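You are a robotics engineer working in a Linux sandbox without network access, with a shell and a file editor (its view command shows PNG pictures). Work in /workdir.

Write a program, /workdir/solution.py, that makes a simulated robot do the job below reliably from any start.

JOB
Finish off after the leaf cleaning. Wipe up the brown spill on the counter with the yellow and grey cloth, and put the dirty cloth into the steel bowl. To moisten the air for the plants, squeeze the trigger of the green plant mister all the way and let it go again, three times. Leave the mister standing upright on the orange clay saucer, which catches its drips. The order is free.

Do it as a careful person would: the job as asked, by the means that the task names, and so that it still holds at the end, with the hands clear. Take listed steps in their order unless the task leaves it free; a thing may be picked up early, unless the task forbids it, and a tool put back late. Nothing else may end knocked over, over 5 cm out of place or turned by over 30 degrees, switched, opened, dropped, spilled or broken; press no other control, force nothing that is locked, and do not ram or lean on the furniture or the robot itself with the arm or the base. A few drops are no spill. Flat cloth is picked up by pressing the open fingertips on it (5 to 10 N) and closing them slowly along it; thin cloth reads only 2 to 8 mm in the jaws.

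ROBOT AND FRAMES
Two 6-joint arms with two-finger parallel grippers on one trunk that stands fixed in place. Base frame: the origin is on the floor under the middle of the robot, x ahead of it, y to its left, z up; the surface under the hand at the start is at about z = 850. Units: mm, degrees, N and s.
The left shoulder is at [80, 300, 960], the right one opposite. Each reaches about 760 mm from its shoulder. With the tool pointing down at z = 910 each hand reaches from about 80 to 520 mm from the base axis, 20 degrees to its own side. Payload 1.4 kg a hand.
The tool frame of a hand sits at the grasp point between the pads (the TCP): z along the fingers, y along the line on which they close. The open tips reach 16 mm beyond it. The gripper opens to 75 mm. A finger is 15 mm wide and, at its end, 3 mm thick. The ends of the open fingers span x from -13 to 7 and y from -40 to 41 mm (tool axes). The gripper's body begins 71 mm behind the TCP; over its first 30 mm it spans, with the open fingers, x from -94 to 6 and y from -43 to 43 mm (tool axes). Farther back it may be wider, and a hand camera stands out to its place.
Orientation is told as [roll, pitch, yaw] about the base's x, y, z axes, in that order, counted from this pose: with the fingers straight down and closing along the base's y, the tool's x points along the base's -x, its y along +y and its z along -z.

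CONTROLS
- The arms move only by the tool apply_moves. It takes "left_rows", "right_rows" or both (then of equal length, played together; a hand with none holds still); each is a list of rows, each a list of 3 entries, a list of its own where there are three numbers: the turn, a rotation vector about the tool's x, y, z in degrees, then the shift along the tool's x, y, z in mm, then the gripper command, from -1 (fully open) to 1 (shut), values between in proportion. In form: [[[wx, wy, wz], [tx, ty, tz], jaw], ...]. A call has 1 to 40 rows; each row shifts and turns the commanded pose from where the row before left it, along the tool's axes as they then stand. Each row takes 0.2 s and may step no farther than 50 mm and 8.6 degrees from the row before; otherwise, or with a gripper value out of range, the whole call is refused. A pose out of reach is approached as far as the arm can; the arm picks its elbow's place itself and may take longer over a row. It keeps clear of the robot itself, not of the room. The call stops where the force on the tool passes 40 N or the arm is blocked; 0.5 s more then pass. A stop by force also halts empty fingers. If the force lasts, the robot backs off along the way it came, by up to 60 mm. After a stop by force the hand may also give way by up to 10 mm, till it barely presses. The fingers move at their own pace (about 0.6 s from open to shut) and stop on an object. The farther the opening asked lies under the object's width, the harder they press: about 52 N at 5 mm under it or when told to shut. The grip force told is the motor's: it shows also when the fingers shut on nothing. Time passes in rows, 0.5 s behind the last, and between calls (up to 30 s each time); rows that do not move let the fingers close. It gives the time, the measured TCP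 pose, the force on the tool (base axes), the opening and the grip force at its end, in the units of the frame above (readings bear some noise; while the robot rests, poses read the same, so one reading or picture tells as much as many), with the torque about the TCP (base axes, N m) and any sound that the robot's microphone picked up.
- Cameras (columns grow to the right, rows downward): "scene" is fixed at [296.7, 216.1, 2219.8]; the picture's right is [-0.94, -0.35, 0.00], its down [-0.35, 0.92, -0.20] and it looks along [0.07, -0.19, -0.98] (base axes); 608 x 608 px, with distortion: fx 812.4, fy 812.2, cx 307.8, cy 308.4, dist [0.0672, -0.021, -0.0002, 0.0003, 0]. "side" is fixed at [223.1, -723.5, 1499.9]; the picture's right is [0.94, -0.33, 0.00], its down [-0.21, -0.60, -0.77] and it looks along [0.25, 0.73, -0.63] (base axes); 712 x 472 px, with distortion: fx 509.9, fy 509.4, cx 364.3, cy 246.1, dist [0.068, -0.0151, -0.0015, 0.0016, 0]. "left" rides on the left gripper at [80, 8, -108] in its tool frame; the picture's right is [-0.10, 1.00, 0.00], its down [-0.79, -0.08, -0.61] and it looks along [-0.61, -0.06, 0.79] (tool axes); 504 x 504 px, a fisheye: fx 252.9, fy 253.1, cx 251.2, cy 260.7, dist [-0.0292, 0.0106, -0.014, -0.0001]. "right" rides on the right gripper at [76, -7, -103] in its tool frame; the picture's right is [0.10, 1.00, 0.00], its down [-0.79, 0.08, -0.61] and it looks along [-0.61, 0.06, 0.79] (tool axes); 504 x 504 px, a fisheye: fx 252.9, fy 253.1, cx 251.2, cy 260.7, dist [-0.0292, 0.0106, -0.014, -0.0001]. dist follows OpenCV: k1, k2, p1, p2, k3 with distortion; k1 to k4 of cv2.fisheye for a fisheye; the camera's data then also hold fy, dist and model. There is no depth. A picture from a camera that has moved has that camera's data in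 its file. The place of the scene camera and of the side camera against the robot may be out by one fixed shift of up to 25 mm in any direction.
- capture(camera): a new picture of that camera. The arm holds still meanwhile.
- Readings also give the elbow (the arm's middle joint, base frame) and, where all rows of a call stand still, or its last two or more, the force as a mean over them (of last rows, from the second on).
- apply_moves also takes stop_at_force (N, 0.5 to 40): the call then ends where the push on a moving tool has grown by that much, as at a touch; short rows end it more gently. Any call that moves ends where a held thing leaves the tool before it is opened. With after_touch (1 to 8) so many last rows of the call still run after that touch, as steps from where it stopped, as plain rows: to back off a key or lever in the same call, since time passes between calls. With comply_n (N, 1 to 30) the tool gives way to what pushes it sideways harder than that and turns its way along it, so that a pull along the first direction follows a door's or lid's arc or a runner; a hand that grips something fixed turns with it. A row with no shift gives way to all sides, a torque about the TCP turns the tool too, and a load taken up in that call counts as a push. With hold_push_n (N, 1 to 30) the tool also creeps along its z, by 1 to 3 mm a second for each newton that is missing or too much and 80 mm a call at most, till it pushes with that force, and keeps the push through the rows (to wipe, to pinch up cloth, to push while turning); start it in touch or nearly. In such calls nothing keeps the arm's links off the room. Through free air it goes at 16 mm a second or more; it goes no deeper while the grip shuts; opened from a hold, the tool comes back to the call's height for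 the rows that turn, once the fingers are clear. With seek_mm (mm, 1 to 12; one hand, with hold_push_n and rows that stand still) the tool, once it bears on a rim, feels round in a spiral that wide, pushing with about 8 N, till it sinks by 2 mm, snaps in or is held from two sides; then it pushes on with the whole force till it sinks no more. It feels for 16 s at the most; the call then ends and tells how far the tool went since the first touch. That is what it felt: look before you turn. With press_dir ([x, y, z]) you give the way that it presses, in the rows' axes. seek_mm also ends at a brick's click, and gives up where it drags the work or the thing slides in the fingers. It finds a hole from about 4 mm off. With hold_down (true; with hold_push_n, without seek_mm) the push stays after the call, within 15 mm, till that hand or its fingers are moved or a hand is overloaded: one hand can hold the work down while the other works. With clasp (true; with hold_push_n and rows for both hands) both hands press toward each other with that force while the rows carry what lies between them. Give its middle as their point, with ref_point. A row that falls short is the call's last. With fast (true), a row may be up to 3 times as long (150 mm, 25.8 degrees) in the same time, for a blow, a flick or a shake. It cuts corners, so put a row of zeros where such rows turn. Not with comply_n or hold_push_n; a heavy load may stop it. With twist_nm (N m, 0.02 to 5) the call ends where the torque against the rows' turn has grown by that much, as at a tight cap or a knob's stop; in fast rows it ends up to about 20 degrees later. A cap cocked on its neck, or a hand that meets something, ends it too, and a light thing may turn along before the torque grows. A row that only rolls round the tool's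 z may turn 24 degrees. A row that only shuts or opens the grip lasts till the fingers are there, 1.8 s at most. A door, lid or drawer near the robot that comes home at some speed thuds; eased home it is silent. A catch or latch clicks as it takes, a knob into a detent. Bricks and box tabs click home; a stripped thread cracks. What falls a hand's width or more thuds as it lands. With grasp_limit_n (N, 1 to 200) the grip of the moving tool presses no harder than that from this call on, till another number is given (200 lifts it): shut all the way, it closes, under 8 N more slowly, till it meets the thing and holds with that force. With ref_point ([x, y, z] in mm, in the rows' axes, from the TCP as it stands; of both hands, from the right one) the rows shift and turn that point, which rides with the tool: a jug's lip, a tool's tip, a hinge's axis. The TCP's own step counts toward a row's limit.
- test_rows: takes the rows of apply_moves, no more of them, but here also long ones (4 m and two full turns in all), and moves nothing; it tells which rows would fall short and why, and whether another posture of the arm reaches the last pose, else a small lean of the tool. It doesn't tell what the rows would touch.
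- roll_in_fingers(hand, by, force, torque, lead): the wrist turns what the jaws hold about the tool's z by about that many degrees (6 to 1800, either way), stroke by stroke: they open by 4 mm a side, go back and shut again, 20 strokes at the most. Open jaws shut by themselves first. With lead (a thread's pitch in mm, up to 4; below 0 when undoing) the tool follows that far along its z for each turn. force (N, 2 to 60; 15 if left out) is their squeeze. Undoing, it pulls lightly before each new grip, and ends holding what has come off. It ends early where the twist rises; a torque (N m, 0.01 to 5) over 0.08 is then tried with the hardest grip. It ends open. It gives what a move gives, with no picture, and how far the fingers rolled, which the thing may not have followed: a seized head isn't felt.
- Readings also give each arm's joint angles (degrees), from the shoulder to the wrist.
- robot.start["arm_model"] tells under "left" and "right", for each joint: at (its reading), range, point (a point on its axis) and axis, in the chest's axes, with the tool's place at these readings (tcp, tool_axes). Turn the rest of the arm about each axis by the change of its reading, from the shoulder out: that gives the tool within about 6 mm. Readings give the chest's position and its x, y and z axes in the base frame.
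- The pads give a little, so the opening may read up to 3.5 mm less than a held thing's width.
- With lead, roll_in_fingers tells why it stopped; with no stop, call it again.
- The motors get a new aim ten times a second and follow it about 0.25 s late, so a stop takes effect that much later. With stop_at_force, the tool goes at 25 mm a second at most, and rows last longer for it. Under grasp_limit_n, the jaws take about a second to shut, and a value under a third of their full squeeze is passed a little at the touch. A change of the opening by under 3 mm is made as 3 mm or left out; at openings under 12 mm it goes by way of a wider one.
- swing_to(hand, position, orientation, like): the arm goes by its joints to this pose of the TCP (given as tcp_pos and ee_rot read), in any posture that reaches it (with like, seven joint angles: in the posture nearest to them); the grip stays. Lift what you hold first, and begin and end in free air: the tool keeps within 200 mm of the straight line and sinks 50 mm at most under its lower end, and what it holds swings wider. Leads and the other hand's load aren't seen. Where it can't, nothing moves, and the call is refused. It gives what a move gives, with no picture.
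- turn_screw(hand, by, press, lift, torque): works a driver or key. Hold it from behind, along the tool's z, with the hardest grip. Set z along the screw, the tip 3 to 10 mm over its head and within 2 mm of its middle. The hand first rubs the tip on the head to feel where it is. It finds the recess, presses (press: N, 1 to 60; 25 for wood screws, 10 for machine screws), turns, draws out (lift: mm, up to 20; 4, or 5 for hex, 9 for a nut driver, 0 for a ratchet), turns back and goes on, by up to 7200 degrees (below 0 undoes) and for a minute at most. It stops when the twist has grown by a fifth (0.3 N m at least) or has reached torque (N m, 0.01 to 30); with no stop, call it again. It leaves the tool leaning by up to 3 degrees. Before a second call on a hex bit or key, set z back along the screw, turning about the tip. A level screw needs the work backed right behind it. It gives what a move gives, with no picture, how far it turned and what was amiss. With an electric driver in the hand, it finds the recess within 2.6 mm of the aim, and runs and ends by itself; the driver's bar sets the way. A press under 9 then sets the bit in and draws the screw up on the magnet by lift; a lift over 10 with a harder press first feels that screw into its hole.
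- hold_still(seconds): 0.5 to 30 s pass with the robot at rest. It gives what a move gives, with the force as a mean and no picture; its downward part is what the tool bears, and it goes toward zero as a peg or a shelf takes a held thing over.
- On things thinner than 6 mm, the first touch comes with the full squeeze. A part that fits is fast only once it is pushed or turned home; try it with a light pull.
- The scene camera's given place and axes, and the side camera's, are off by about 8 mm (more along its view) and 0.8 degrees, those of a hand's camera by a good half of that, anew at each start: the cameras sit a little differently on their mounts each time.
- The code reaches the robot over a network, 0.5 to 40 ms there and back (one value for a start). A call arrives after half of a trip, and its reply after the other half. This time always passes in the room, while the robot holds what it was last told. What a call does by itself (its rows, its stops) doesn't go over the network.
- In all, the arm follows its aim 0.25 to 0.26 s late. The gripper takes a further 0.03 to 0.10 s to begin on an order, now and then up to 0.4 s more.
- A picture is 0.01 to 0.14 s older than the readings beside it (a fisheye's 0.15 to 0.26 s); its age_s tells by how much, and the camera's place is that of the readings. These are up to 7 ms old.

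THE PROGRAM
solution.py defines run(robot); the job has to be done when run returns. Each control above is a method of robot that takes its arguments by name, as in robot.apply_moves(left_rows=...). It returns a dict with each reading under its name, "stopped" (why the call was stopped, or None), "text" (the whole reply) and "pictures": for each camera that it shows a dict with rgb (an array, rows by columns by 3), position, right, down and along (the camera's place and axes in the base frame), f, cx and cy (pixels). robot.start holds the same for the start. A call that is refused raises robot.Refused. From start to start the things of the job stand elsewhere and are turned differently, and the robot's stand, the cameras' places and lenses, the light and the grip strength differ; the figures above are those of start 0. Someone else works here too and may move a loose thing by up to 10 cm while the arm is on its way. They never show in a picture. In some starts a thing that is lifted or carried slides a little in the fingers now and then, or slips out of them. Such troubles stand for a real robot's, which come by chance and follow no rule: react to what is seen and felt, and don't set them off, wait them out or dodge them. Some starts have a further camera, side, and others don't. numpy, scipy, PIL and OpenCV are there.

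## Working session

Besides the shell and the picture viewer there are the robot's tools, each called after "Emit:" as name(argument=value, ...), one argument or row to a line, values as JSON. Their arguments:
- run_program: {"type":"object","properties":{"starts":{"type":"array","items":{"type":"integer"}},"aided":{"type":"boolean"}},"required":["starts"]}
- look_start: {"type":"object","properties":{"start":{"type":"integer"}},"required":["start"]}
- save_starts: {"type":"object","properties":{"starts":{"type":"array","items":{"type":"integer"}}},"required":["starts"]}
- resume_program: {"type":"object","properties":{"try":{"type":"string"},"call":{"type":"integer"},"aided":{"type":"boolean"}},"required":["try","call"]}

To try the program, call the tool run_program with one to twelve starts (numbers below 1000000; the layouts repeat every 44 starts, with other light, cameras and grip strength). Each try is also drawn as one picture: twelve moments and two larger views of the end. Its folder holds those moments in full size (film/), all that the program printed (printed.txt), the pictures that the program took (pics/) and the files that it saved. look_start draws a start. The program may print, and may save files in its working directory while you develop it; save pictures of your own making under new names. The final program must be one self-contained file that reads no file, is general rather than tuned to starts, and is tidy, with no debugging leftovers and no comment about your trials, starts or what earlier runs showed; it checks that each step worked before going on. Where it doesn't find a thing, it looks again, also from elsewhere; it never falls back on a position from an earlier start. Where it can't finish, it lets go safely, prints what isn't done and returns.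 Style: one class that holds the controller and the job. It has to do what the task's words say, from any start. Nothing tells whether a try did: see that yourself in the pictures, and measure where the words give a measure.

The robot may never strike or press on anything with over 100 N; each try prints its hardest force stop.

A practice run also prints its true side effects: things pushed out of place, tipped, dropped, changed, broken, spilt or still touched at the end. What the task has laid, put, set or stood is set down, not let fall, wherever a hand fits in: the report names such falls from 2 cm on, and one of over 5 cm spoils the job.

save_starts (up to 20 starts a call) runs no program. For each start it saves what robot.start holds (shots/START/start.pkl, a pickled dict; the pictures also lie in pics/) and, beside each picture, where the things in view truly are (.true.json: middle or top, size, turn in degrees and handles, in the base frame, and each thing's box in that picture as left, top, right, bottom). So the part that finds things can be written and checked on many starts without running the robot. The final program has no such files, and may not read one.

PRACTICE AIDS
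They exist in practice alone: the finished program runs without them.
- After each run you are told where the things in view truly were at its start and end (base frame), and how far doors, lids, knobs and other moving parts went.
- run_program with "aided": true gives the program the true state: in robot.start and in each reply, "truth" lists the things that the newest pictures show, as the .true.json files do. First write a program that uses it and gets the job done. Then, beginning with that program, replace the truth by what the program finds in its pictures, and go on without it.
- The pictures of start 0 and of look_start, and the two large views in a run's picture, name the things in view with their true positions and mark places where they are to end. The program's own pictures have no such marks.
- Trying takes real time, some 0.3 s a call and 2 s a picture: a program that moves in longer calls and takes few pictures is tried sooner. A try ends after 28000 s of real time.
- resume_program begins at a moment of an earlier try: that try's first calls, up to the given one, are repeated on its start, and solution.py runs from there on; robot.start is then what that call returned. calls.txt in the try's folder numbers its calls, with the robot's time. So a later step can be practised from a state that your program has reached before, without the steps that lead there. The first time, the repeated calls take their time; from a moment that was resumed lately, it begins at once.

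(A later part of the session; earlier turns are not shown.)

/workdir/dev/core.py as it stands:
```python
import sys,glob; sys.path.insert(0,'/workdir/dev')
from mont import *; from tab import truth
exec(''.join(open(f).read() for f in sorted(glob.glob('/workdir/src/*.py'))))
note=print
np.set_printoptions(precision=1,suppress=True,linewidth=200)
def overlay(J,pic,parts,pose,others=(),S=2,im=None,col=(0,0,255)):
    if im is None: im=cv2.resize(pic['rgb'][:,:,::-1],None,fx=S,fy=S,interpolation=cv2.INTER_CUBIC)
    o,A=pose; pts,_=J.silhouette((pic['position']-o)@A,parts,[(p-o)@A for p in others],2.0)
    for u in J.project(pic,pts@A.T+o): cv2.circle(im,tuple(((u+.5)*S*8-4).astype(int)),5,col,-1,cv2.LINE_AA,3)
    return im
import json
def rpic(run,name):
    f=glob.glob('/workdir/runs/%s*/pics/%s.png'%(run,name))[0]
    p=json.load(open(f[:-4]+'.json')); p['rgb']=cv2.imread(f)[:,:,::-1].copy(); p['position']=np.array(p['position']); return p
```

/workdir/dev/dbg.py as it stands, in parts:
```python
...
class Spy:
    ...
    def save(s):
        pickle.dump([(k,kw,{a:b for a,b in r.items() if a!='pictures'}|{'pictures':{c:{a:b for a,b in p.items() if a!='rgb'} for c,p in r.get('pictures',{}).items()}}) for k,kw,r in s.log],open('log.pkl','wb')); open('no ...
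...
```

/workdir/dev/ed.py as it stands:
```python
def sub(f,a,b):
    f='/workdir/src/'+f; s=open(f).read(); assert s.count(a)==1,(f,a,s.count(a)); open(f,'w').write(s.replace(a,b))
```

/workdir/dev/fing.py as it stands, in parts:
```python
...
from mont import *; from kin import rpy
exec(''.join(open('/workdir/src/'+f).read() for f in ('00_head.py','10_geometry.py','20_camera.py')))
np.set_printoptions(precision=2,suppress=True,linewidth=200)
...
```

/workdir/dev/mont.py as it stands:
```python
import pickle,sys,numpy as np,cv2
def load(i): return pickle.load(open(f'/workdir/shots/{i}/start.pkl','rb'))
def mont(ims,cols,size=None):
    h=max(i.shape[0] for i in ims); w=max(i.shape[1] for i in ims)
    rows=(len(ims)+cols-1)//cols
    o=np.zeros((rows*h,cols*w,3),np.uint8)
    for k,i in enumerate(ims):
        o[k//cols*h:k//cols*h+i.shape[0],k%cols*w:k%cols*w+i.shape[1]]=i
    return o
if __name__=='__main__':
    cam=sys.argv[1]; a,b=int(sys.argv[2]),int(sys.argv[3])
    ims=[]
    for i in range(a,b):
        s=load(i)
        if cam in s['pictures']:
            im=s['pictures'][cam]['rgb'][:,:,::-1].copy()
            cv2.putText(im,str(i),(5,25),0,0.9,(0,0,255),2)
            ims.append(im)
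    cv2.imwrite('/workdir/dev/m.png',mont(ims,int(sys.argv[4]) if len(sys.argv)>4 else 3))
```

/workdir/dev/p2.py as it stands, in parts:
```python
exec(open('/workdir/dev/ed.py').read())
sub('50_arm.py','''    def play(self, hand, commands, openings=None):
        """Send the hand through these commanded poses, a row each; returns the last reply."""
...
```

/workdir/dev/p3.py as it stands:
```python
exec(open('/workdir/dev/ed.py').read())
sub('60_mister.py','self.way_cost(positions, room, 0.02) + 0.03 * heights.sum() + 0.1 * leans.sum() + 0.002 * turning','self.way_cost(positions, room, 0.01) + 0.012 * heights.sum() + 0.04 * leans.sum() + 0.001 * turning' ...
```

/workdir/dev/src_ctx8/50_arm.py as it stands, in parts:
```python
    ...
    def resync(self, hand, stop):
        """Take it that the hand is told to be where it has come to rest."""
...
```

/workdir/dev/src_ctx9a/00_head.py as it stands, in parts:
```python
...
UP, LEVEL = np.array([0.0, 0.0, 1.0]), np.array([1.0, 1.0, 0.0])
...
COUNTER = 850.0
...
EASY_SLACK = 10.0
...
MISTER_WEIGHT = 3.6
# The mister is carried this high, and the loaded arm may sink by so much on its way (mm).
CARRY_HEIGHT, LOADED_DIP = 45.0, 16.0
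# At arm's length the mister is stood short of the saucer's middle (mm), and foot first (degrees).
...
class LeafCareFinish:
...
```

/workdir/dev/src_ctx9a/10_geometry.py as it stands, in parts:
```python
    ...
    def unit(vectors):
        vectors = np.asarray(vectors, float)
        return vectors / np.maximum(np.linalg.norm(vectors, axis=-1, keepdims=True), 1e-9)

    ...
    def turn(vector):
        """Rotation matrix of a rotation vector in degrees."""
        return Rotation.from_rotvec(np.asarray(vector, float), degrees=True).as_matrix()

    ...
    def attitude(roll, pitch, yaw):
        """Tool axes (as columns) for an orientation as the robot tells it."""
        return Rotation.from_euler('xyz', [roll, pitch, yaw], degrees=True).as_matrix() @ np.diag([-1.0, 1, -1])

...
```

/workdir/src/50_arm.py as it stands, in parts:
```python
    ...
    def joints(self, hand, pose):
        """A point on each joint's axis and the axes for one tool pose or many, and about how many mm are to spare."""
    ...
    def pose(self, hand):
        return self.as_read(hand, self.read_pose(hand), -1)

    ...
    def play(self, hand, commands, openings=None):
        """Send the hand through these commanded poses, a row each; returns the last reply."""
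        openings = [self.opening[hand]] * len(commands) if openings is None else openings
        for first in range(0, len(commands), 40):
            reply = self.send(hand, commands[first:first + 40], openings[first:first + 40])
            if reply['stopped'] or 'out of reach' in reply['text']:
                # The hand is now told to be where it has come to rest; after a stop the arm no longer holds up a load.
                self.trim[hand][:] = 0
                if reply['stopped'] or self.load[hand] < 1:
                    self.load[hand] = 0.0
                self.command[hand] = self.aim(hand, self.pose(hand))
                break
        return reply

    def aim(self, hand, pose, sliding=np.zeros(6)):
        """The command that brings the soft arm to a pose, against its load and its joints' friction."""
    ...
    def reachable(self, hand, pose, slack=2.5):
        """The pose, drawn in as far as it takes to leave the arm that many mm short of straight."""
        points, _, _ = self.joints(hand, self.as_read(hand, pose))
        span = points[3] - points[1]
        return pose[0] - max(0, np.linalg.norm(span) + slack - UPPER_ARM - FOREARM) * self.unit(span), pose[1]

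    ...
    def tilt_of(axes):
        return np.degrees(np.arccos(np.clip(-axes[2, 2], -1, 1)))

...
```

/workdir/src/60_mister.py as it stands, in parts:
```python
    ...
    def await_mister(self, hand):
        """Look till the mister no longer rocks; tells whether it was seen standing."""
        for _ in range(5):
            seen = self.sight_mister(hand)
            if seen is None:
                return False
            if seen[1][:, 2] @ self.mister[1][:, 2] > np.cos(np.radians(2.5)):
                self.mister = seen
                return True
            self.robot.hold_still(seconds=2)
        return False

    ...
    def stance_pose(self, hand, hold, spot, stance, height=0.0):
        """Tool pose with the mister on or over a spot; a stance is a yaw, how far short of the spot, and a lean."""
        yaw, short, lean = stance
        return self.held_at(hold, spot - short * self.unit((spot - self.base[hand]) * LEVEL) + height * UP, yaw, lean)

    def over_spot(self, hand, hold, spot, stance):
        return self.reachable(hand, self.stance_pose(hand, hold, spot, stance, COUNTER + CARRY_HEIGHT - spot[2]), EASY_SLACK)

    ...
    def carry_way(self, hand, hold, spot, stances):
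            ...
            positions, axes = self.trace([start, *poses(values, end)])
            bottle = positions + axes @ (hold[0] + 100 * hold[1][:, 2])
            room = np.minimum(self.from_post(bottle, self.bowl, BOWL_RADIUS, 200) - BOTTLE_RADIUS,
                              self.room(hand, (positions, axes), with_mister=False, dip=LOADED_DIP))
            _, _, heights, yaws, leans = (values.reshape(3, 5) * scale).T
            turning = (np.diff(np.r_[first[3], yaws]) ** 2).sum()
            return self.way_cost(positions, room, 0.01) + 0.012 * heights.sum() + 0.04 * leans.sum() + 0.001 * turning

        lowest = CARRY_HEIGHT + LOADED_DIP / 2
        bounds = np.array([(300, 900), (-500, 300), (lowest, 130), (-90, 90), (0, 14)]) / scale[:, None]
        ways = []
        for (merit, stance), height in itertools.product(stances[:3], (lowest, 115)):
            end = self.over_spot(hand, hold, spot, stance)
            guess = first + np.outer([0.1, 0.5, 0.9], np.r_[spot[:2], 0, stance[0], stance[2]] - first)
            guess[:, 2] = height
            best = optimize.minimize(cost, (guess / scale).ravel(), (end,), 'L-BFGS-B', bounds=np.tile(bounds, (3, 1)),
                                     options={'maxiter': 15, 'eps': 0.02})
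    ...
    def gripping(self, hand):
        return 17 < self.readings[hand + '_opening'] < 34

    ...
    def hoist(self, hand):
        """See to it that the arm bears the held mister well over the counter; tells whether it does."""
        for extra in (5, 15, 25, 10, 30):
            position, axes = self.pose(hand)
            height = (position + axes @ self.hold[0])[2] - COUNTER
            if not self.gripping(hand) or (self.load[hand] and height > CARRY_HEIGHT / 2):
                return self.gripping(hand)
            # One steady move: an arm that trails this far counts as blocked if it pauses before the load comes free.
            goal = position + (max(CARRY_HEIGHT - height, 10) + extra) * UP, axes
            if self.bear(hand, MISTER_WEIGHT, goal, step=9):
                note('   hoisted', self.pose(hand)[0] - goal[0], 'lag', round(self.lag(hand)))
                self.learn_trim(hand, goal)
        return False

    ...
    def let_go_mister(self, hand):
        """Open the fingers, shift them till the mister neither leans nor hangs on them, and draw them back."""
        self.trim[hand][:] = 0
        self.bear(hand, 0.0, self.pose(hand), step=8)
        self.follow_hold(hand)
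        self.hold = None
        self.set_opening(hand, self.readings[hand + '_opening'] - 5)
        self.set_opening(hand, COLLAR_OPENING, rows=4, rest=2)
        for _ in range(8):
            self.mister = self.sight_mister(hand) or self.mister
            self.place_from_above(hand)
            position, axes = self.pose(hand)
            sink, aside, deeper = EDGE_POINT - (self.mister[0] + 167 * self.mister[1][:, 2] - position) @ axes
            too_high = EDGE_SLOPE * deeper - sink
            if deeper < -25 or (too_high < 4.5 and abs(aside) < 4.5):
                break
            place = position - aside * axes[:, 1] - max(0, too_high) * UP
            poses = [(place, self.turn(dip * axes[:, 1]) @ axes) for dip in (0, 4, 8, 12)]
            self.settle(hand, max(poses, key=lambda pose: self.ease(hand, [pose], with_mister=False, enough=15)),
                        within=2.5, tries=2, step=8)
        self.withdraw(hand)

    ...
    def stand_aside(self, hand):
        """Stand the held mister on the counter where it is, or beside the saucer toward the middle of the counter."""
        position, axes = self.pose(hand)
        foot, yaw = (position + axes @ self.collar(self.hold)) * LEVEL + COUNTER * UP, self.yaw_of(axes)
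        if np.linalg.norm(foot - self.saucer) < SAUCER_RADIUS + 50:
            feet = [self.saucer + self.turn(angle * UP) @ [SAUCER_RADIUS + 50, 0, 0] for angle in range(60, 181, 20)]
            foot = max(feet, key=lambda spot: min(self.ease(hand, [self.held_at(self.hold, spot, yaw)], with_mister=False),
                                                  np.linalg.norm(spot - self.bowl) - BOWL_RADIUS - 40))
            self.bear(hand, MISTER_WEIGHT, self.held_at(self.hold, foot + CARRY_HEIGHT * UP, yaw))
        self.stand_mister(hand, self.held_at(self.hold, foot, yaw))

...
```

```bash
cd /workdir && cat > dev/gap4.py <<'E'
exec(open('/workdir/dev/core.py').read())
import pickle,os,re
class R: pass
r=R(); r.start=load(0); J=LeafCareFinish(r)
def ang(h,pose):
    p,ax,sp=J.joints(h,pose); u=J.unit(p[2]-p[1]); f=J.unit(p[3]-p[2]); l=J.unit(p[4]-p[3]); o=J.unit((p[4]-p[0])*LEVEL); el=lambda v:np.degrees(np.arctan2(v[2],v@o))
    return np.array([90-el(u),el(u)-el(f)+13.8,el(f)-el(l)-13.8])
out=[]
for d in sorted(glob.glob('/workdir/runs/0[23]*')):
    if not os.path.exists(d+'/log.pkl') or int(os.path.basename(d)[:3])<22: continue
    st=int(d.split('start')[1]); L=pickle.load(open(d+'/log.pkl','rb')); h='right'
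    S=load(st%44); cmd=(np.array(S[h+'_tcp_pos']),J.attitude(*S[h+'_ee_rot'])); lastd=np.zeros(3); me=cmd
    for i,(kk,kw,rr) in enumerate(L,1):
        if h+'_rows' not in kw: continue
        if rr['stopped'] or 'out of reach' in rr['text']: break
        a0=ang(h,cmd); m0=ang(h,me)
        for w,t,_ in kw[h+'_rows']:
            a1=ang(h,cmd); cmd=(cmd[0]+cmd[1]@t,cmd[1]@J.turn(w))
        a2=ang(h,cmd); me=(np.array(rr[h+'_tcp_pos']),J.attitude(*rr[h+'_ee_rot']))
        held=25<rr[h+'_opening']<31 and kw[h+'_rows'][-1][2]>0.9
        out.append((st%44,int(os.path.basename(d)[:3]),i,held,me[0][2],J.tilt_of(me[1]),*(ang(h,me)-a2),*(a2-a1),*(a2-a0),(cmd[0]-me[0])[2],len(kw[h+'_rows'])))
X=np.array(out,float); np.save('/tmp/X.npy',X)
for name,m in (('loaded',(X[:,3]>0)&(X[:,4]>1045)),('free',(X[:,3]==0)&(X[:,4]>990)&(abs(X[:,5]-90)<20))):
    print(name,m.sum())
    for j in range(3):
        e,dl,dt=X[m,6+j],X[m,9+j],X[m,12+j]
        print(' joint',j,' '.join('%s:%.1f±%.1f(%d)'%(n,e[k].mean(),e[k].std(),k.sum()) for n,k in (('<-1',dl<-1),('<-.3',(dl>=-1)&(dl<-.3)),('<0',(dl>=-.3)&(dl<0)),('>0',(dl>=0)&(dl<.3)),('>.3',(dl>=.3)&(dl<1)),('>1',dl>=1))))
m=(X[:,3]>0)&(X[:,4]>1045)
for l in range(44):
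    k=m&(X[:,0]==l)
    if k.sum(): print(l,k.sum(),'gap %.0f..%.0f mean %.0f'%(X[k,15].min(),X[k,15].max(),X[k,15].mean()),X[k,6:9].mean(0))
E
python dev/gap4.py
```

```text
loaded 239
 joint 0 <-1:2.4±0.4(20) <-.3:2.4±0.5(51) <0:2.0±0.7(9) >0:1.2±0.8(12) >.3:0.7±0.7(52) >1:0.7±0.7(95)
 joint 1 <-1:1.7±1.1(136) <-.3:1.6±1.6(32) <0:1.4±1.2(12) >0:1.4±0.7(10) >.3:0.9±0.8(24) >1:0.7±0.9(25)
 joint 2 <-1:4.5±1.0(36) <-.3:4.0±0.8(45) <0:4.1±1.6(9) >0:3.5±0.8(17) >.3:3.9±1.4(45) >1:3.2±0.7(87)
free 691
 joint 0 <-1:0.9±0.6(58) <-.3:0.8±0.5(91) <0:0.3±0.8(17) >0:-0.1±0.5(182) >.3:-0.6±0.6(45) >1:-0.7±0.4(298)
 joint 1 <-1:0.8±0.8(285) <-.3:0.6±0.9(68) <0:0.4±0.9(47) >0:-0.0±0.9(156) >.3:0.0±0.8(56) >1:-0.3±0.7(79)
 joint 2 <-1:0.7±0.9(174) <-.3:-0.1±0.7(32) <0:0.1±0.5(18) >0:0.1±0.7(157) >.3:-0.3±0.7(83) >1:-0.6±0.7(227)
2 1 gap 40..40 mean 40 [0.6 1.8 4.2]
3 2 gap 35..39 mean 37 [0.5 2.3 3. ]
4 3 gap 41..59 mean 47 [1.5 1.7 3.6]
7 1 gap 31..31 mean 31 [0.1 1.9 3.7]
8 7 gap 39..54 mean 47 [1.7 1.3 3.9]
10 4 gap 33..49 mean 37 [1.  1.1 3.8]
11 3 gap 30..46 mean 36 [1.2 0.7 4.1]
12 4 gap 42..57 mean 48 [1.  2.6 3.4]
13 3 gap 28..46 mean 40 [1.7 0.6 4.1]
14 6 gap 17..54 mean 37 [1.6 0.9 3.7]
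15 4 gap 35..51 mean 40 [0.9 2.  3.3]
16 3 gap 35..49 mean 40 [0.9 1.7 3.8]
17 1 gap 40..40 mean 40 [0.3 2.7 3.1]
19 1 gap 37..37 mean 37 [0.5 1.5 4.2]
20 11 gap 23..53 mean 40 [1.1 1.6 3.4]
21 2 gap 36..47 mean 41 [1.  1.6 3.7]
22 2 gap 49..54 mean 52 [2.7 0.3 4.3]
24 3 gap 28..32 mean 31 [ 1.4 -0.6  4.6]
25 9 gap 22..62 mean 44 [1.7 2.4 1.8]
26 3 gap 45..57 mean 50 [1.9 1.  4.5]
28 3 gap 43..61 mean 54 [2.  1.8 3.7]
29 6 gap 19..54 mean 32 [1.  1.4 2.9]
30 5 gap 47..53 mean 50 [2.  1.4 4.1]
32 4 gap 37..54 mean 50 [2.  1.1 4.2]
33 32 gap 31..72 mean 47 [1.3 2.1 3.4]
35 6 gap 36..59 mean 47 [1.7 1.2 4.2]
36 23 gap 18..45 mean 33 [1.  0.6 4.1]
37 17 gap 22..52 mean 34 [1.1 1.3 3.2]
38 10 gap 34..52 mean 40 [0.8 2.  3.4]
39 5 gap 44..57 mean 48 [0.6 3.1 3.7]
40 6 gap 39..52 mean 45 [1.3 1.3 4.3]
41 28 gap 28..62 mean 45 [1.2 1.2 4.8]
42 18 gap 27..57 mean 44 [1.6 1.2 3.8]
43 3 gap 37..54 mean 46 [0.2 3.4 3.7]
```

```bash
cd /workdir
python - <<'E'
exec(open('/workdir/dev/ed.py').read())
sub('50_arm.py','''                # The hand is now told to be where it has come to rest; after a stop the arm no longer holds up a load.
                self.trim[hand][:] = 0
                if reply['stopped'] or self.load[hand] < 1:
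                    self.load[hand] = 0.0
                self.command[hand] = self.aim(hand, self.pose(hand))
                break
        return reply
''','''                self.stay(hand)
                break
        return reply

    def stay(self, hand):
        """Command a hand to where it has come to rest, since rows that fell short leave its command unknown."""
        self.trim[hand][:] = 0
        carrying = self.load[hand] == MISTER_WEIGHT and self.gripping(hand)
        if carrying:
            self.carry_height = CARRY_HEIGHT + STOP_DIP
        for load in (MISTER_WEIGHT * carrying, 0.0):
            self.load[hand] = load
            position, axes = self.command[hand] = self.aim(hand, self.reachable(hand, self.pose(hand)))
            orientation = Rotation.from_matrix(axes @ self.attitude(0, 0, 0)).as_euler('xyz', degrees=True)
            self.readings.update(self.robot.swing_to(hand=hand, position=(position - self.offset[hand]).tolist(),
                                                     orientation=orientation.tolist(),
                                                     like=self.readings[hand + '_joint angles']))
            if not self.readings['stopped']:
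                return
''')
sub('00_head.py','''# The mister is carried this high, and the loaded arm may sink by so much on its way (mm).
CARRY_HEIGHT, LOADED_DIP = 45.0, 16.0''','''# The mister is carried this high; the loaded arm may sink by so much on its way, and by so much at a stop (mm).
CARRY_HEIGHT, LOADED_DIP, STOP_DIP = 45.0, 16.0, 25.0''')
sub('00_head.py','''        self.hold = None
''','''        self.hold = None
        self.carry_height = CARRY_HEIGHT
''')
sub('60_mister.py','''        return self.reachable(hand, self.stance_pose(hand, hold, spot, stance, COUNTER + CARRY_HEIGHT - spot[2]), EASY_SLACK)''',
'''        pose = self.stance_pose(hand, hold, spot, stance, COUNTER + self.carry_height - spot[2])
        return self.reachable(hand, pose, EASY_SLACK)''')
sub('60_mister.py','lowest = CARRY_HEIGHT + LOADED_DIP / 2','lowest = self.carry_height + LOADED_DIP / 2')
sub('60_mister.py','''        for extra in (5, 15, 25, 10, 30):
''','''        for _ in range(5):
''')
sub('60_mister.py','''            goal = position + (max(CARRY_HEIGHT - height, 10) + extra) * UP, axes
''','''            goal = position + max(self.carry_height + 5 - height, 15) * UP, axes
''')
sub('60_mister.py','foot + CARRY_HEIGHT * UP, yaw))','foot + self.carry_height * UP, yaw))')
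E
sh dev/b.sh; grep -n "CARRY_HEIGHT" src/*.py
```

```text
src/00_head.py:55:CARRY_HEIGHT, LOADED_DIP, STOP_DIP = 45.0, 16.0, 25.0
src/00_head.py:90:        self.carry_height = CARRY_HEIGHT
src/50_arm.py:155:            self.carry_height = CARRY_HEIGHT + STOP_DIP
src/60_mister.py:288:            if not self.gripping(hand) or (self.load[hand] and height > CARRY_HEIGHT / 2):
```

```bash
cd /workdir && ls && wc -l src/*.py solution.py && cat dev/b.sh && cat src/00_head.py src/50_arm.py
```

```text
__pycache__
dev
pics
runs
shots
solution.py
src
start0
    92 src/00_head.py
    36 src/10_geometry.py
   128 src/20_camera.py
    32 src/30_models.py
   145 src/40_find.py
   372 src/50_arm.py
   447 src/60_mister.py
   225 src/70_cloth.py
    36 src/80_job.py
     4 src/90_run.py
  1570 solution.py
  3087 total
#!/bin/sh
cd /workdir; cat src/[0-8]*.py dev/dbg.py ${1:-dev/e.py} > solution.py; python -m py_compile solution.py
"""Mist the air, stand the mister on its saucer, wipe up the spill and put the cloth in the bowl."""
import itertools

import cv2
import numpy as np
from scipy import ndimage, optimize
from scipy.spatial import ConvexHull
from scipy.spatial.transform import Rotation

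HANDS = LEFT, RIGHT = 'left', 'right'
UP, LEVEL = np.array([0.0, 0.0, 1.0]), np.array([1.0, 1.0, 0.0])

# The things of the job (mm).
COUNTER = 850.0
BOWL_RADIUS, BOWL_HEIGHT = 130.0, 125.0
SAUCER_RADIUS, SAUCER_HEIGHT, SAUCER_FLOOR = 75.0, 28.0, 8.0
BOTTLE_RADIUS = 33.0
LEAF_HEIGHT, LEAF_SPREAD = 180.0, 70.0

# The part of the counter that is searched, as a grid of x and y.
PLAN_STEP = 2.5
PLAN = np.stack(np.meshgrid(np.arange(170, 1020, PLAN_STEP), np.arange(-570, 520, PLAN_STEP), indexing='ij'), -1)

# Pictures.
FISHEYE_RIM = 1.06
EDGE_FLOOR = 2.0

# The arm and its hand (mm). A finger section is its z, its least x and its thickness.
SHOULDER_OFFSET, UPPER_ARM, FOREARM, WRIST_LINK = 20.0, 264.0, 252.3, 74.0
WRIST_TO_TCP = np.array([44.0, 0.0, 166.3])
FINGER_SECTIONS = ((15.1, -5.2, 2.8), (-9, -25.3, 6.4), (-36, -45.4, 17.5))
FULL_OPENING = 75.0
HAND_BALLS = np.array(
    [(80, 0, -108, 24), (52, 0, -113, 12), (28, 0, -117, 12), (-44, 0, -122, 33), (-95, 0, -166, 38)]
    + [(x, y, -86, 15) for x in (-82, -57, -31, -6) for y in (-31, 0, 31)]
    + [(x, y, z, 12) for x, z in ((-3, -55), (-28, -55), (-53, -60), (-3, -30), (-28, -30)) for y in (-40, 0, 40)]
    + [(-3, y, 4, 12) for y in (-30, 0, 30)], float)
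ARM_RADII = np.array([33] * 7 + [72] + [33] * 7 + [42] + [40] * 8, float)
SOFTNESS = 1 / np.array([80e3, 68e3, 90e3, 11e3, 11e3, 11e3])
STICKING = np.radians([0.15, 0.5, 0.4, 0.45, 0.25, 0.15])
# Where the way is free to choose, the arm stays this far short of straight (mm).
EASY_SLACK = 10.0
# A hand that trails its command by more than this (mm) counts as blocked if a step doesn't move it.
LONGEST_LAG = 55.0

# Grips on the mister: where a point between the fingers' sloping upper edges comes to lie, toward the
# nozzle and over the foot (mm), and how far the fingers point upward to keep that edge off the head (degrees).
EDGE_POINT, EDGE_SLOPE = np.array([-18.6, 0.0, -1.0]), 0.83
TRIGGER_GRIP = (16.0, 172.2, 15.0)
COLLAR_GRIPS = ((0.0, 167.0, 0.0), (0.0, 166.0, -6.0))
COLLAR_OPENING = 46.0
STAND_OFF = 120.0
MISTER_WEIGHT = 3.6
# The mister is carried this high; the loaded arm may sink by so much on its way, and by so much at a stop (mm).
CARRY_HEIGHT, LOADED_DIP, STOP_DIP = 45.0, 16.0, 25.0
# At arm's length the mister is stood short of the saucer's middle (mm), and foot first (degrees).
STRETCHES = ((-3, 0), (2, 0), (5, 3), (7, 6), (10, 9), (13, 12), (18, 10), (17, 14))
SQUEEZES = 3

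# Handling the cloth: heights of the TCP over the counter (mm) and forces (N).
CLOTH_TOUCH, CLOTH_HOVER, CLOTH_CLEAR = 20.0, 100.0, 310.0
PINCH_FORCE, WIPE_FORCE, CLOTH_WEIGHT = 7.0, 3.5, 0.3


class Unfinished(Exception):
    """A step could not be done."""


class LeafCareFinish:
    def __init__(self, robot):
        self.robot = robot
        self.readings = dict(robot.start)
        chest, chest_axes = np.array(robot.start['chest position']), np.array(robot.start['chest axes'])
        # Places are kept as the scene camera gives them; offset takes a hand's readings into that frame,
        # and slant is the pitch and the roll by which they are off.
        self.offset = {hand: np.zeros(3) for hand in HANDS}
        self.slant = {hand: np.zeros(2) for hand in HANDS}
        self.placed = set()
        self.base, self.command, self.trim = {}, {}, {}
        self.load = dict.fromkeys(HANDS, 0.0)
        self.opening = dict.fromkeys(HANDS, FULL_OPENING)
        self.mount, self.mount_share = {}, dict.fromkeys(HANDS, 0.0)
        for hand in HANDS:
            points = chest + np.array(robot.start['arm_model'][hand]['point']) @ chest_axes
            self.base[hand] = np.r_[points[0, :2], points[1, 2]]
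            self.command[hand], self.trim[hand] = self.read_pose(hand), np.zeros(6)
        self.bowl = self.saucer = self.mister = self.cloth = self.spill = self.leaves = None
        # The held mister's pose in the tool frame.
        self.hold = None
        self.carry_height = CARRY_HEIGHT
        self.squeezes = 0

    # ------------------------------------------------------------ the arm's shape

    def joints(self, hand, pose):
        """A point on each joint's axis and the axes for one tool pose or many, and about how many mm are to spare."""
        position, axes = pose
        ahead = axes[..., 2]
        wrist = position - axes @ WRIST_TO_TCP
        outward = self.unit((wrist - self.base[hand]) * LEVEL)
        side = np.cross(UP, outward)
        link = self.unit(ahead - side * self.dot(ahead, side))
        shoulder, bend = self.base[hand] + SHOULDER_OFFSET * outward, wrist - WRIST_LINK * link
        line = self.unit(bend - shoulder)
        span = self.dot(bend - shoulder, line)
        part = (UPPER_ARM ** 2 - FOREARM ** 2 + span ** 2) / (2 * span)
        elbow = shoulder + part * line + np.sqrt(np.maximum(UPPER_ARM ** 2 - part ** 2, 0)) * np.cross(line, side)
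        forearm = self.unit(bend - elbow)
        nod = np.degrees(np.arctan2(self.dot(np.cross(forearm, link), side), self.dot(forearm, link))) - 13.8
        sway = np.degrees(np.arcsin(np.clip(self.dot(ahead, side), -1, 1)))
        roll = np.degrees(np.arctan2(self.dot(axes[..., 0], side), self.dot(axes[..., 1], side)))
        slack = UPPER_ARM + FOREARM - span
        spare = np.min([slack, 3 * slack - 11, self.dot(bend - shoulder, outward) - 20, span - 150,
                        2 * (88 - abs(nod)), 2 * (80 - abs(sway)), 2 * (115 - abs(roll))], axis=0)
        return (np.array(np.broadcast_arrays(self.base[hand], shoulder, elbow, bend, wrist, wrist)),
                np.array(np.broadcast_arrays(UP, side, side, side, np.cross(link, side), ahead)), spare[..., 0])

    def jacobian(self, hand, pose):
        """The tool's shift (mm) and turn (radians) for a radian of each joint."""
        points, axes, _ = self.joints(hand, pose)
        return np.hstack([np.cross(axes, pose[0] - points), axes]).T

    def joint_way(self, hand, start, goal):
        """How far each joint turns between two poses near each other."""
        twist = np.r_[goal[0] - start[0], np.radians(self.turn_vector(goal[1] @ start[1].T))]
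        weights = np.array([1, 1, 1, 200, 200, 200])
        jacobian = self.jacobian(hand, goal) * weights[:, None]
        return np.linalg.solve(jacobian.T @ jacobian + 400 * np.eye(6), jacobian.T @ (twist * weights))

    @staticmethod
    def from_post(points, foot, radius, height):
        """Distances from an upright cylinder."""
        beside = np.linalg.norm((points - foot)[..., :2], axis=-1) - radius
        beyond = points[..., 2] - foot[2] - height
        return np.hypot(np.maximum(beside, 0), np.maximum(beyond, 0)) + np.minimum(np.maximum(beside, beyond), 0)

    def from_bowl(self, points):
        """Distances from the bowl's wall."""
        radius, height = np.linalg.norm((points - self.bowl)[..., :2], axis=-1), points[..., 2] - COUNTER - BOWL_HEIGHT
        return np.where(height > 0, np.hypot(radius - BOWL_RADIUS, height),
                        abs(np.hypot(radius, 0.95 * height) - BOWL_RADIUS))

    def from_mister(self, points):
        """Distances from the mister's bottle and from the box round its head and trigger."""
        foot, axes = self.mister
        beyond = abs((points - foot) @ axes - [8, 0, 180]) - [50, 15, 45]
        head = np.linalg.norm(np.maximum(beyond, 0), axis=-1) + np.minimum(beyond.max(-1), 0)
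        return np.minimum(head, self.from_post(points, foot, BOTTLE_RADIUS, 130))

    def from_leaves(self, points):
        cells = (points[..., :2] - PLAN[0, 0]) / PLAN_STEP
        beyond = abs(points[..., 2] - COUNTER - LEAF_HEIGHT) - LEAF_SPREAD
        return np.hypot(self.sample(self.leaves, cells[..., ::-1]), np.maximum(beyond, 0))

    def stretch(self, start, end, shares):
        """Positions and axes at these shares of the straight way between two poses."""
        return (start[0] + np.outer(shares, end[0] - start[0]),
                self.turn(np.outer(shares, self.turn_vector(end[1] @ start[1].T))) @ start[1])

    def between(self, poses, step, turn=7.0):
        """Poses along the straight lines through the given ones, without the first."""
        filled = []
        for start, end in zip(poses, poses[1:]):
            angle = np.linalg.norm(self.turn_vector(end[1] @ start[1].T))
            count = int(np.ceil(max(1, np.linalg.norm(end[0] - start[0]) / step, angle / turn)))
            filled += zip(*self.stretch(start, end, np.arange(1, count + 1) / count))
        return filled

    def trace(self, poses):
        """Positions and axes close together along a path."""
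        pieces = [self.stretch(start, end, np.linspace(0, 1, 13)) for start, end in zip(poses, poses[1:] or poses)]
        return tuple(np.concatenate(part) for part in zip(*pieces))

    def room(self, hand, path, with_mister=True, dip=0.0):
        """At each pose of a traced path, how far the arm keeps from its limits and, sunk by dip, from everything."""
        positions, axes = path
        joints, spare = self.joints(hand, path)[0], self.joints(hand, self.as_read(hand, path))[2]
        shares = np.linspace(0, 1, 9)[1:, None, None]
        points = np.concatenate([*(a + shares * (b - a) for a, b in zip(joints[1:4], joints[2:5])),
                                 positions + np.einsum('pij,bj->bpi', axes, HAND_BALLS[:, :3])]) - dip * UP
        over_counter = (points[..., 0] > 250) & (np.linalg.norm(points - positions, axis=-1) > 75)
        gaps = [np.where(over_counter, points[..., 2] - COUNTER, 500)]
        if self.bowl is not None:
            gaps.append(self.from_bowl(points))
        if self.saucer is not None:
            gaps.append(self.from_post(points, self.saucer, SAUCER_RADIUS, SAUCER_HEIGHT))
        if self.leaves is not None:
            gaps.append(self.from_leaves(points))
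        if self.mister is not None and with_mister:
            gaps.append(self.from_mister(points))
        gaps = np.min(gaps, axis=0) - np.r_[ARM_RADII, HAND_BALLS[:, 3]][:, None]
        return np.minimum(gaps.min(0), 10 + 2 * spare)

    def ease(self, hand, poses, with_mister=True, enough=30):
        """The least room along a path, in mm up to enough."""
        return min(enough, self.room(hand, self.trace(poses), with_mister).min())

    @staticmethod
    def way_cost(positions, room, per_mm):
        """A smooth cost for a path's length and for each stretch of it with less than about 30 mm of room."""
        lengths = np.linalg.norm(np.gradient(positions, axis=0), axis=1)
        return 6 * np.logaddexp.reduce(np.r_[-5, np.log((1 + lengths) / 350) - room / 6]) + per_mm * lengths.sum()

    # ------------------------------------------------------------------- moving

    def read_pose(self, hand):
        return self.readings[hand + '_tcp_pos'] + self.offset[hand], self.attitude(*self.readings[hand + '_ee_rot'])

    def as_read(self, hand, pose, sign=1):
        """What the hand reads at one true pose or many; with a sign of -1, the other way round."""
        position, axes = pose
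        pitch, roll = sign * self.slant[hand]
        side = np.cross(UP, self.unit((position - axes @ WRIST_TO_TCP - self.base[hand]) * LEVEL))
        return position, self.turn(pitch * side) @ axes @ self.turn(roll * UP)

    def pose(self, hand):
        return self.as_read(hand, self.read_pose(hand), -1)

    def lag(self, hand):
        return np.linalg.norm(self.command[hand][0] - self.pose(hand)[0])

    def send(self, hand, commands, openings):
        rows = [[self.turn_vector(axes.T @ next_axes).tolist(), (axes.T @ (next_position - position)).tolist(),
                 float(np.clip(1 - 2 * opening / FULL_OPENING, -1, 1))]
                for (position, axes), (next_position, next_axes), opening
                in zip([self.command[hand], *commands], commands, openings)]
        reply = self.robot.apply_moves(**{hand + '_rows': rows})
        self.readings.update(reply)
        self.command[hand], self.opening[hand] = commands[-1], openings[-1]
        return reply

    def play(self, hand, commands, openings=None):
        """Send the hand through these commanded poses, a row each; returns the last reply."""
        openings = [self.opening[hand]] * len(commands) if openings is None else openings
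        for first in range(0, len(commands), 40):
            reply = self.send(hand, commands[first:first + 40], openings[first:first + 40])
            if reply['stopped'] or 'out of reach' in reply['text']:
                self.stay(hand)
                break
        return reply

    def stay(self, hand):
        """Command a hand to where it has come to rest, since rows that fell short leave its command unknown."""
        self.trim[hand][:] = 0
        carrying = self.load[hand] == MISTER_WEIGHT and self.gripping(hand)
        if carrying:
            self.carry_height = CARRY_HEIGHT + STOP_DIP
        for load in (MISTER_WEIGHT * carrying, 0.0):
            self.load[hand] = load
            position, axes = self.command[hand] = self.aim(hand, self.reachable(hand, self.pose(hand)))
            orientation = Rotation.from_matrix(axes @ self.attitude(0, 0, 0)).as_euler('xyz', degrees=True)
            self.readings.update(self.robot.swing_to(hand=hand, position=(position - self.offset[hand]).tolist(),
                                                     orientation=orientation.tolist(),
                                                     like=self.readings[hand + '_joint angles']))
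            if not self.readings['stopped']:
                return

    def aim(self, hand, pose, sliding=np.zeros(6)):
        """The command that brings the soft arm to a pose, against its load and its joints' friction."""
        position, tool = pose = self.as_read(hand, pose)
        points, axes, _ = self.joints(hand, pose)
        angles = self.trim[hand] + self.load[hand] * SOFTNESS * self.jacobian(hand, pose)[2] + STICKING * sliding
        for point, axis, angle in zip(points[::-1], axes[::-1], angles[::-1]):
            spin = self.turn(np.degrees(angle) * axis)
            position, tool = point + spin @ (position - point), spin @ tool
        return position, tool

    def reachable(self, hand, pose, slack=2.5):
        """The pose, drawn in as far as it takes to leave the arm that many mm short of straight."""
        points, _, _ = self.joints(hand, self.as_read(hand, pose))
        span = points[3] - points[1]
        return pose[0] - max(0, np.linalg.norm(span) + slack - UPPER_ARM - FOREARM) * self.unit(span), pose[1]

    def move(self, hand, *poses, step=40):
        """Take the hand along straight lines through the poses; tells whether it went unhindered."""
        path = [self.pose(hand), *(self.reachable(hand, pose) for pose in self.between([self.pose(hand), *poses], 60, 20))]
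        sliding = np.clip(self.joint_way(hand, path[-2], path[-1]) / np.radians(0.15), -1, 1)
        commands = [self.command[hand], *(self.aim(hand, pose) for pose in path[1:-1]), self.aim(hand, path[-1], sliding)]
        return not self.play(hand, self.between(commands, step))['stopped']

    def learn_trim(self, hand, pose):
        """Correct the next commands for how far the hand has come to rest from this pose."""
        rest = self.joint_way(hand, self.pose(hand), self.reachable(hand, pose))
        self.trim[hand] += 0.7 * rest / max(1, abs(rest).max() / 0.025)

    def settle(self, hand, pose, within, tries, step):
        """Move to a pose and correct what is left."""
        pose = self.reachable(hand, pose)
        for _ in range(tries):
            if not self.move(hand, pose, step=step) or np.linalg.norm(self.pose(hand)[0] - pose[0]) < within:
                return
            self.learn_trim(hand, pose)
            if self.lag(hand) > LONGEST_LAG:
                return

    def set_opening(self, hand, opening, rows=1, rest=0):
        """Open or shut the fingers on the spot; tells whether that went unhindered."""
        openings = [*np.linspace(self.opening[hand], opening, rows + 1)[1:], *[opening] * rest]
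        return not self.play(hand, [self.command[hand]] * len(openings), openings)['stopped']

    def tool_pose(self, position, tilt, yaw):
        """The tool leaning by tilt from straight down, its fingers pointing toward yaw."""
        return np.array(position, float), self.attitude(0, -tilt, yaw)

    @staticmethod
    def yaw_of(axes):
        return np.degrees(np.arctan2(-axes[0, 1], axes[1, 1]))

    @staticmethod
    def tilt_of(axes):
        return np.degrees(np.arccos(np.clip(-axes[2, 2], -1, 1)))

    def bearing(self, hand, place):
        return np.degrees(np.arctan2(*(place[:2] - self.base[hand][:2])[::-1]))

    def parking(self, hand):
        yaw = 15 if hand == LEFT else -40
        place = self.base[hand] + self.turn(yaw * UP) @ [260, 0, 0]
        return self.tool_pose([*place[:2], COUNTER + 230], 50, yaw)

    def follow(self, hand, way, step=40):
        """Go along a way leg by leg, with a look after each; tells whether nothing came between."""
        poses = self.between([self.pose(hand), *way], step, 15)
        for leg in np.array_split(np.arange(len(poses)), np.ceil(len(poses) / 6)):
            if not self.move(hand, *(poses[i] for i in leg), step=step) or self.things_moved():
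                return False
            if self.load[hand] and self.pose(hand)[0][2] < poses[leg[-1]][0][2]:
                self.learn_trim(hand, poses[leg[-1]])
        return True

    def clear_way(self, hand, goal):
        """Poses that take the empty hand to a goal, clear of things, or None."""
        def above(pose, height, back):
            yaw, tilt = self.yaw_of(pose[1]), self.tilt_of(pose[1])
            place = pose[0] - self.turn(yaw * UP) @ [back, 0, 0]
            place[2] = max(place[2], COUNTER + height)
            return self.reachable(hand, self.tool_pose(place, np.clip(tilt, 0.7 * height - 85, 70), yaw), EASY_SLACK)

        start = self.pose(hand)
        ways = [[goal]] + [[above(start, height, leave), above(goal, height, arrive), goal]
                           for height, leave, arrive in itertools.product((150, 210, 270), (0, 60), (0, 60))]
        ways += [[above(goal, height, arrive), goal] for height in (150, 210, 270) for arrive in (0, 60)]

        def cost(way):
            path = self.trace([start, *way])
            return self.way_cost(path[0], self.room(hand, path), 0.005)

        way = min(ways, key=cost)
        if self.ease(hand, [start, *way]) < min(5, self.ease(hand, [start]), self.ease(hand, [goal])) - 8:
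            return None
        self.trim[hand][:] = 0
        return way

    def travel(self, hand, goal):
        way = self.clear_way(hand, goal)
        if way is None:
            raise Unfinished(f'the {hand} hand has no clear way')
        if not self.move(hand, *way):
            raise Unfinished(f'the {hand} hand met something on its way')

    def park(self, hand):
        position, axes = self.pose(hand)
        if np.linalg.norm(position - self.parking(hand)[0]) > 25:
            if position[2] < COUNTER + 100:
                raised = self.tool_pose([*position[:2], COUNTER + 150], max(self.tilt_of(axes), 12), self.yaw_of(axes))
                self.move(hand, raised, step=25)
            self.travel(hand, self.parking(hand))

    def shift_frame(self, hand, shift):
        """Learn that the hand is that far from where it was thought; the other one is taken to be alike till it is known."""
        self.placed.add(hand)
        for each in HANDS:
            if each == hand or each not in self.placed:
                self.offset[each] = self.offset[each] + shift
                self.base[each] = self.base[each] + shift
                self.command[each] = (self.command[each][0] + shift, self.command[each][1])

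    @staticmethod
    def other(hand):
        return RIGHT if hand == LEFT else LEFT

    # ------------------------------------------------------------------ looking

    def look(self, camera):
        if camera in HANDS:
            # A hand's picture is older than its readings, so the arm has to be at rest for a while.
            self.readings.update(self.robot.hold_still(seconds=0.5))
        return self.take_in(camera, self.robot.capture(camera=camera))

    def take_in(self, camera, reply):
        """A camera's picture from a reply, placed in the frame that things are kept in."""
        pic = dict(reply['pictures'][camera])
        pic['position'] = np.array(pic['position'], float)
        if camera in HANDS:
            pic['position'] += self.offset[camera]
            self.correct_mount(camera, pic)
        return pic

    def views(self):
        """Pictures of the counter, from ever more places."""
        yield self.look('scene')
        for hand in HANDS:
            self.park(hand)
        yield self.look('scene')
        if 'side' in self.robot.start['pictures']:
            yield self.look('side')
        for hand, yaw in ((LEFT, -30), (RIGHT, 30)):
            self.travel(hand, self.tool_pose(self.base[hand] + self.turn(yaw * UP) @ [330, 0, 220], 50, yaw))
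            pic = self.look(hand)
            self.park(hand)
            yield pic

    def refresh(self, pic, *names):
        """Update those of these things that the picture shows; returns the others."""
        missing = []
        for name in names:
            found = getattr(self, 'find_' + name)(pic)
            if found is None:
                missing.append(name)
            else:
                setattr(self, name, found)
        return missing

    def survey(self, *names):
        """Find these things anew, and on the way whatever else stands about."""
        for pic in self.views():
            if pic.get('model') != 'fisheye':
                self.refresh(pic, *{'bowl', 'saucer', 'mister'}.difference(names))
            names = self.refresh(pic, *names)
            if not names:
                return
        raise Unfinished('could not find the ' + ' and the '.join(names))

    def things_moved(self):
        """Look from above; tells whether the bowl, the saucer or the standing mister is somewhere else now."""
        def places():
            return [self.bowl, self.saucer, None if self.mister is None else self.collar(self.mister)]

        before, mister = places(), self.mister
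        self.refresh(self.look('scene'), 'bowl', 'saucer', *(['mister'] if self.hold is None else []))
        shifts = [0 if old is None else np.linalg.norm(new - old) for old, new in zip(before, places())]
        note('   shifts', np.round(shifts))
        if mister is not None and shifts[2] < 15:
            self.mister = mister
        return max(shifts) >= 15

    def correct_mount(self, hand, pic):
        """Place a hand's camera by the open fingers that it sees."""
        position, axes = self.read_pose(hand)
        camera_axes = np.array([pic['right'], pic['down'], pic['along']]).T
        self.mount.setdefault(hand, (axes.T @ (pic['position'] - position), axes.T @ camera_axes))
        fingers, block = self.finger_parts(FULL_OPENING)
        layers = [(-pic['rgb'].mean(2), fingers), (None, block)]
        for shift in itertools.product((0, -8, 8), repeat=2):
            if self.mount_share[hand] > 0.95 or self.readings[hand + '_opening'] < FULL_OPENING - 1.5:
                break
            (origin, seen), share, _ = self.fit_model(pic, layers, (position + camera_axes[:, :2] @ shift, axes),
                                                      [4, 4, 4, 0.4, 0.4, 0.4], [12, 6, 3, 2])
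            if share > max(0.6, self.mount_share[hand]):
                self.mount[hand] = (seen.T @ (pic['position'] - origin), seen.T @ camera_axes)
                self.mount_share[hand] = share
        position, axes = self.pose(hand)
        pic['position'] = position + axes @ self.mount[hand][0]
        pic['right'], pic['down'], pic['along'] = (axes @ self.mount[hand][1]).T
```

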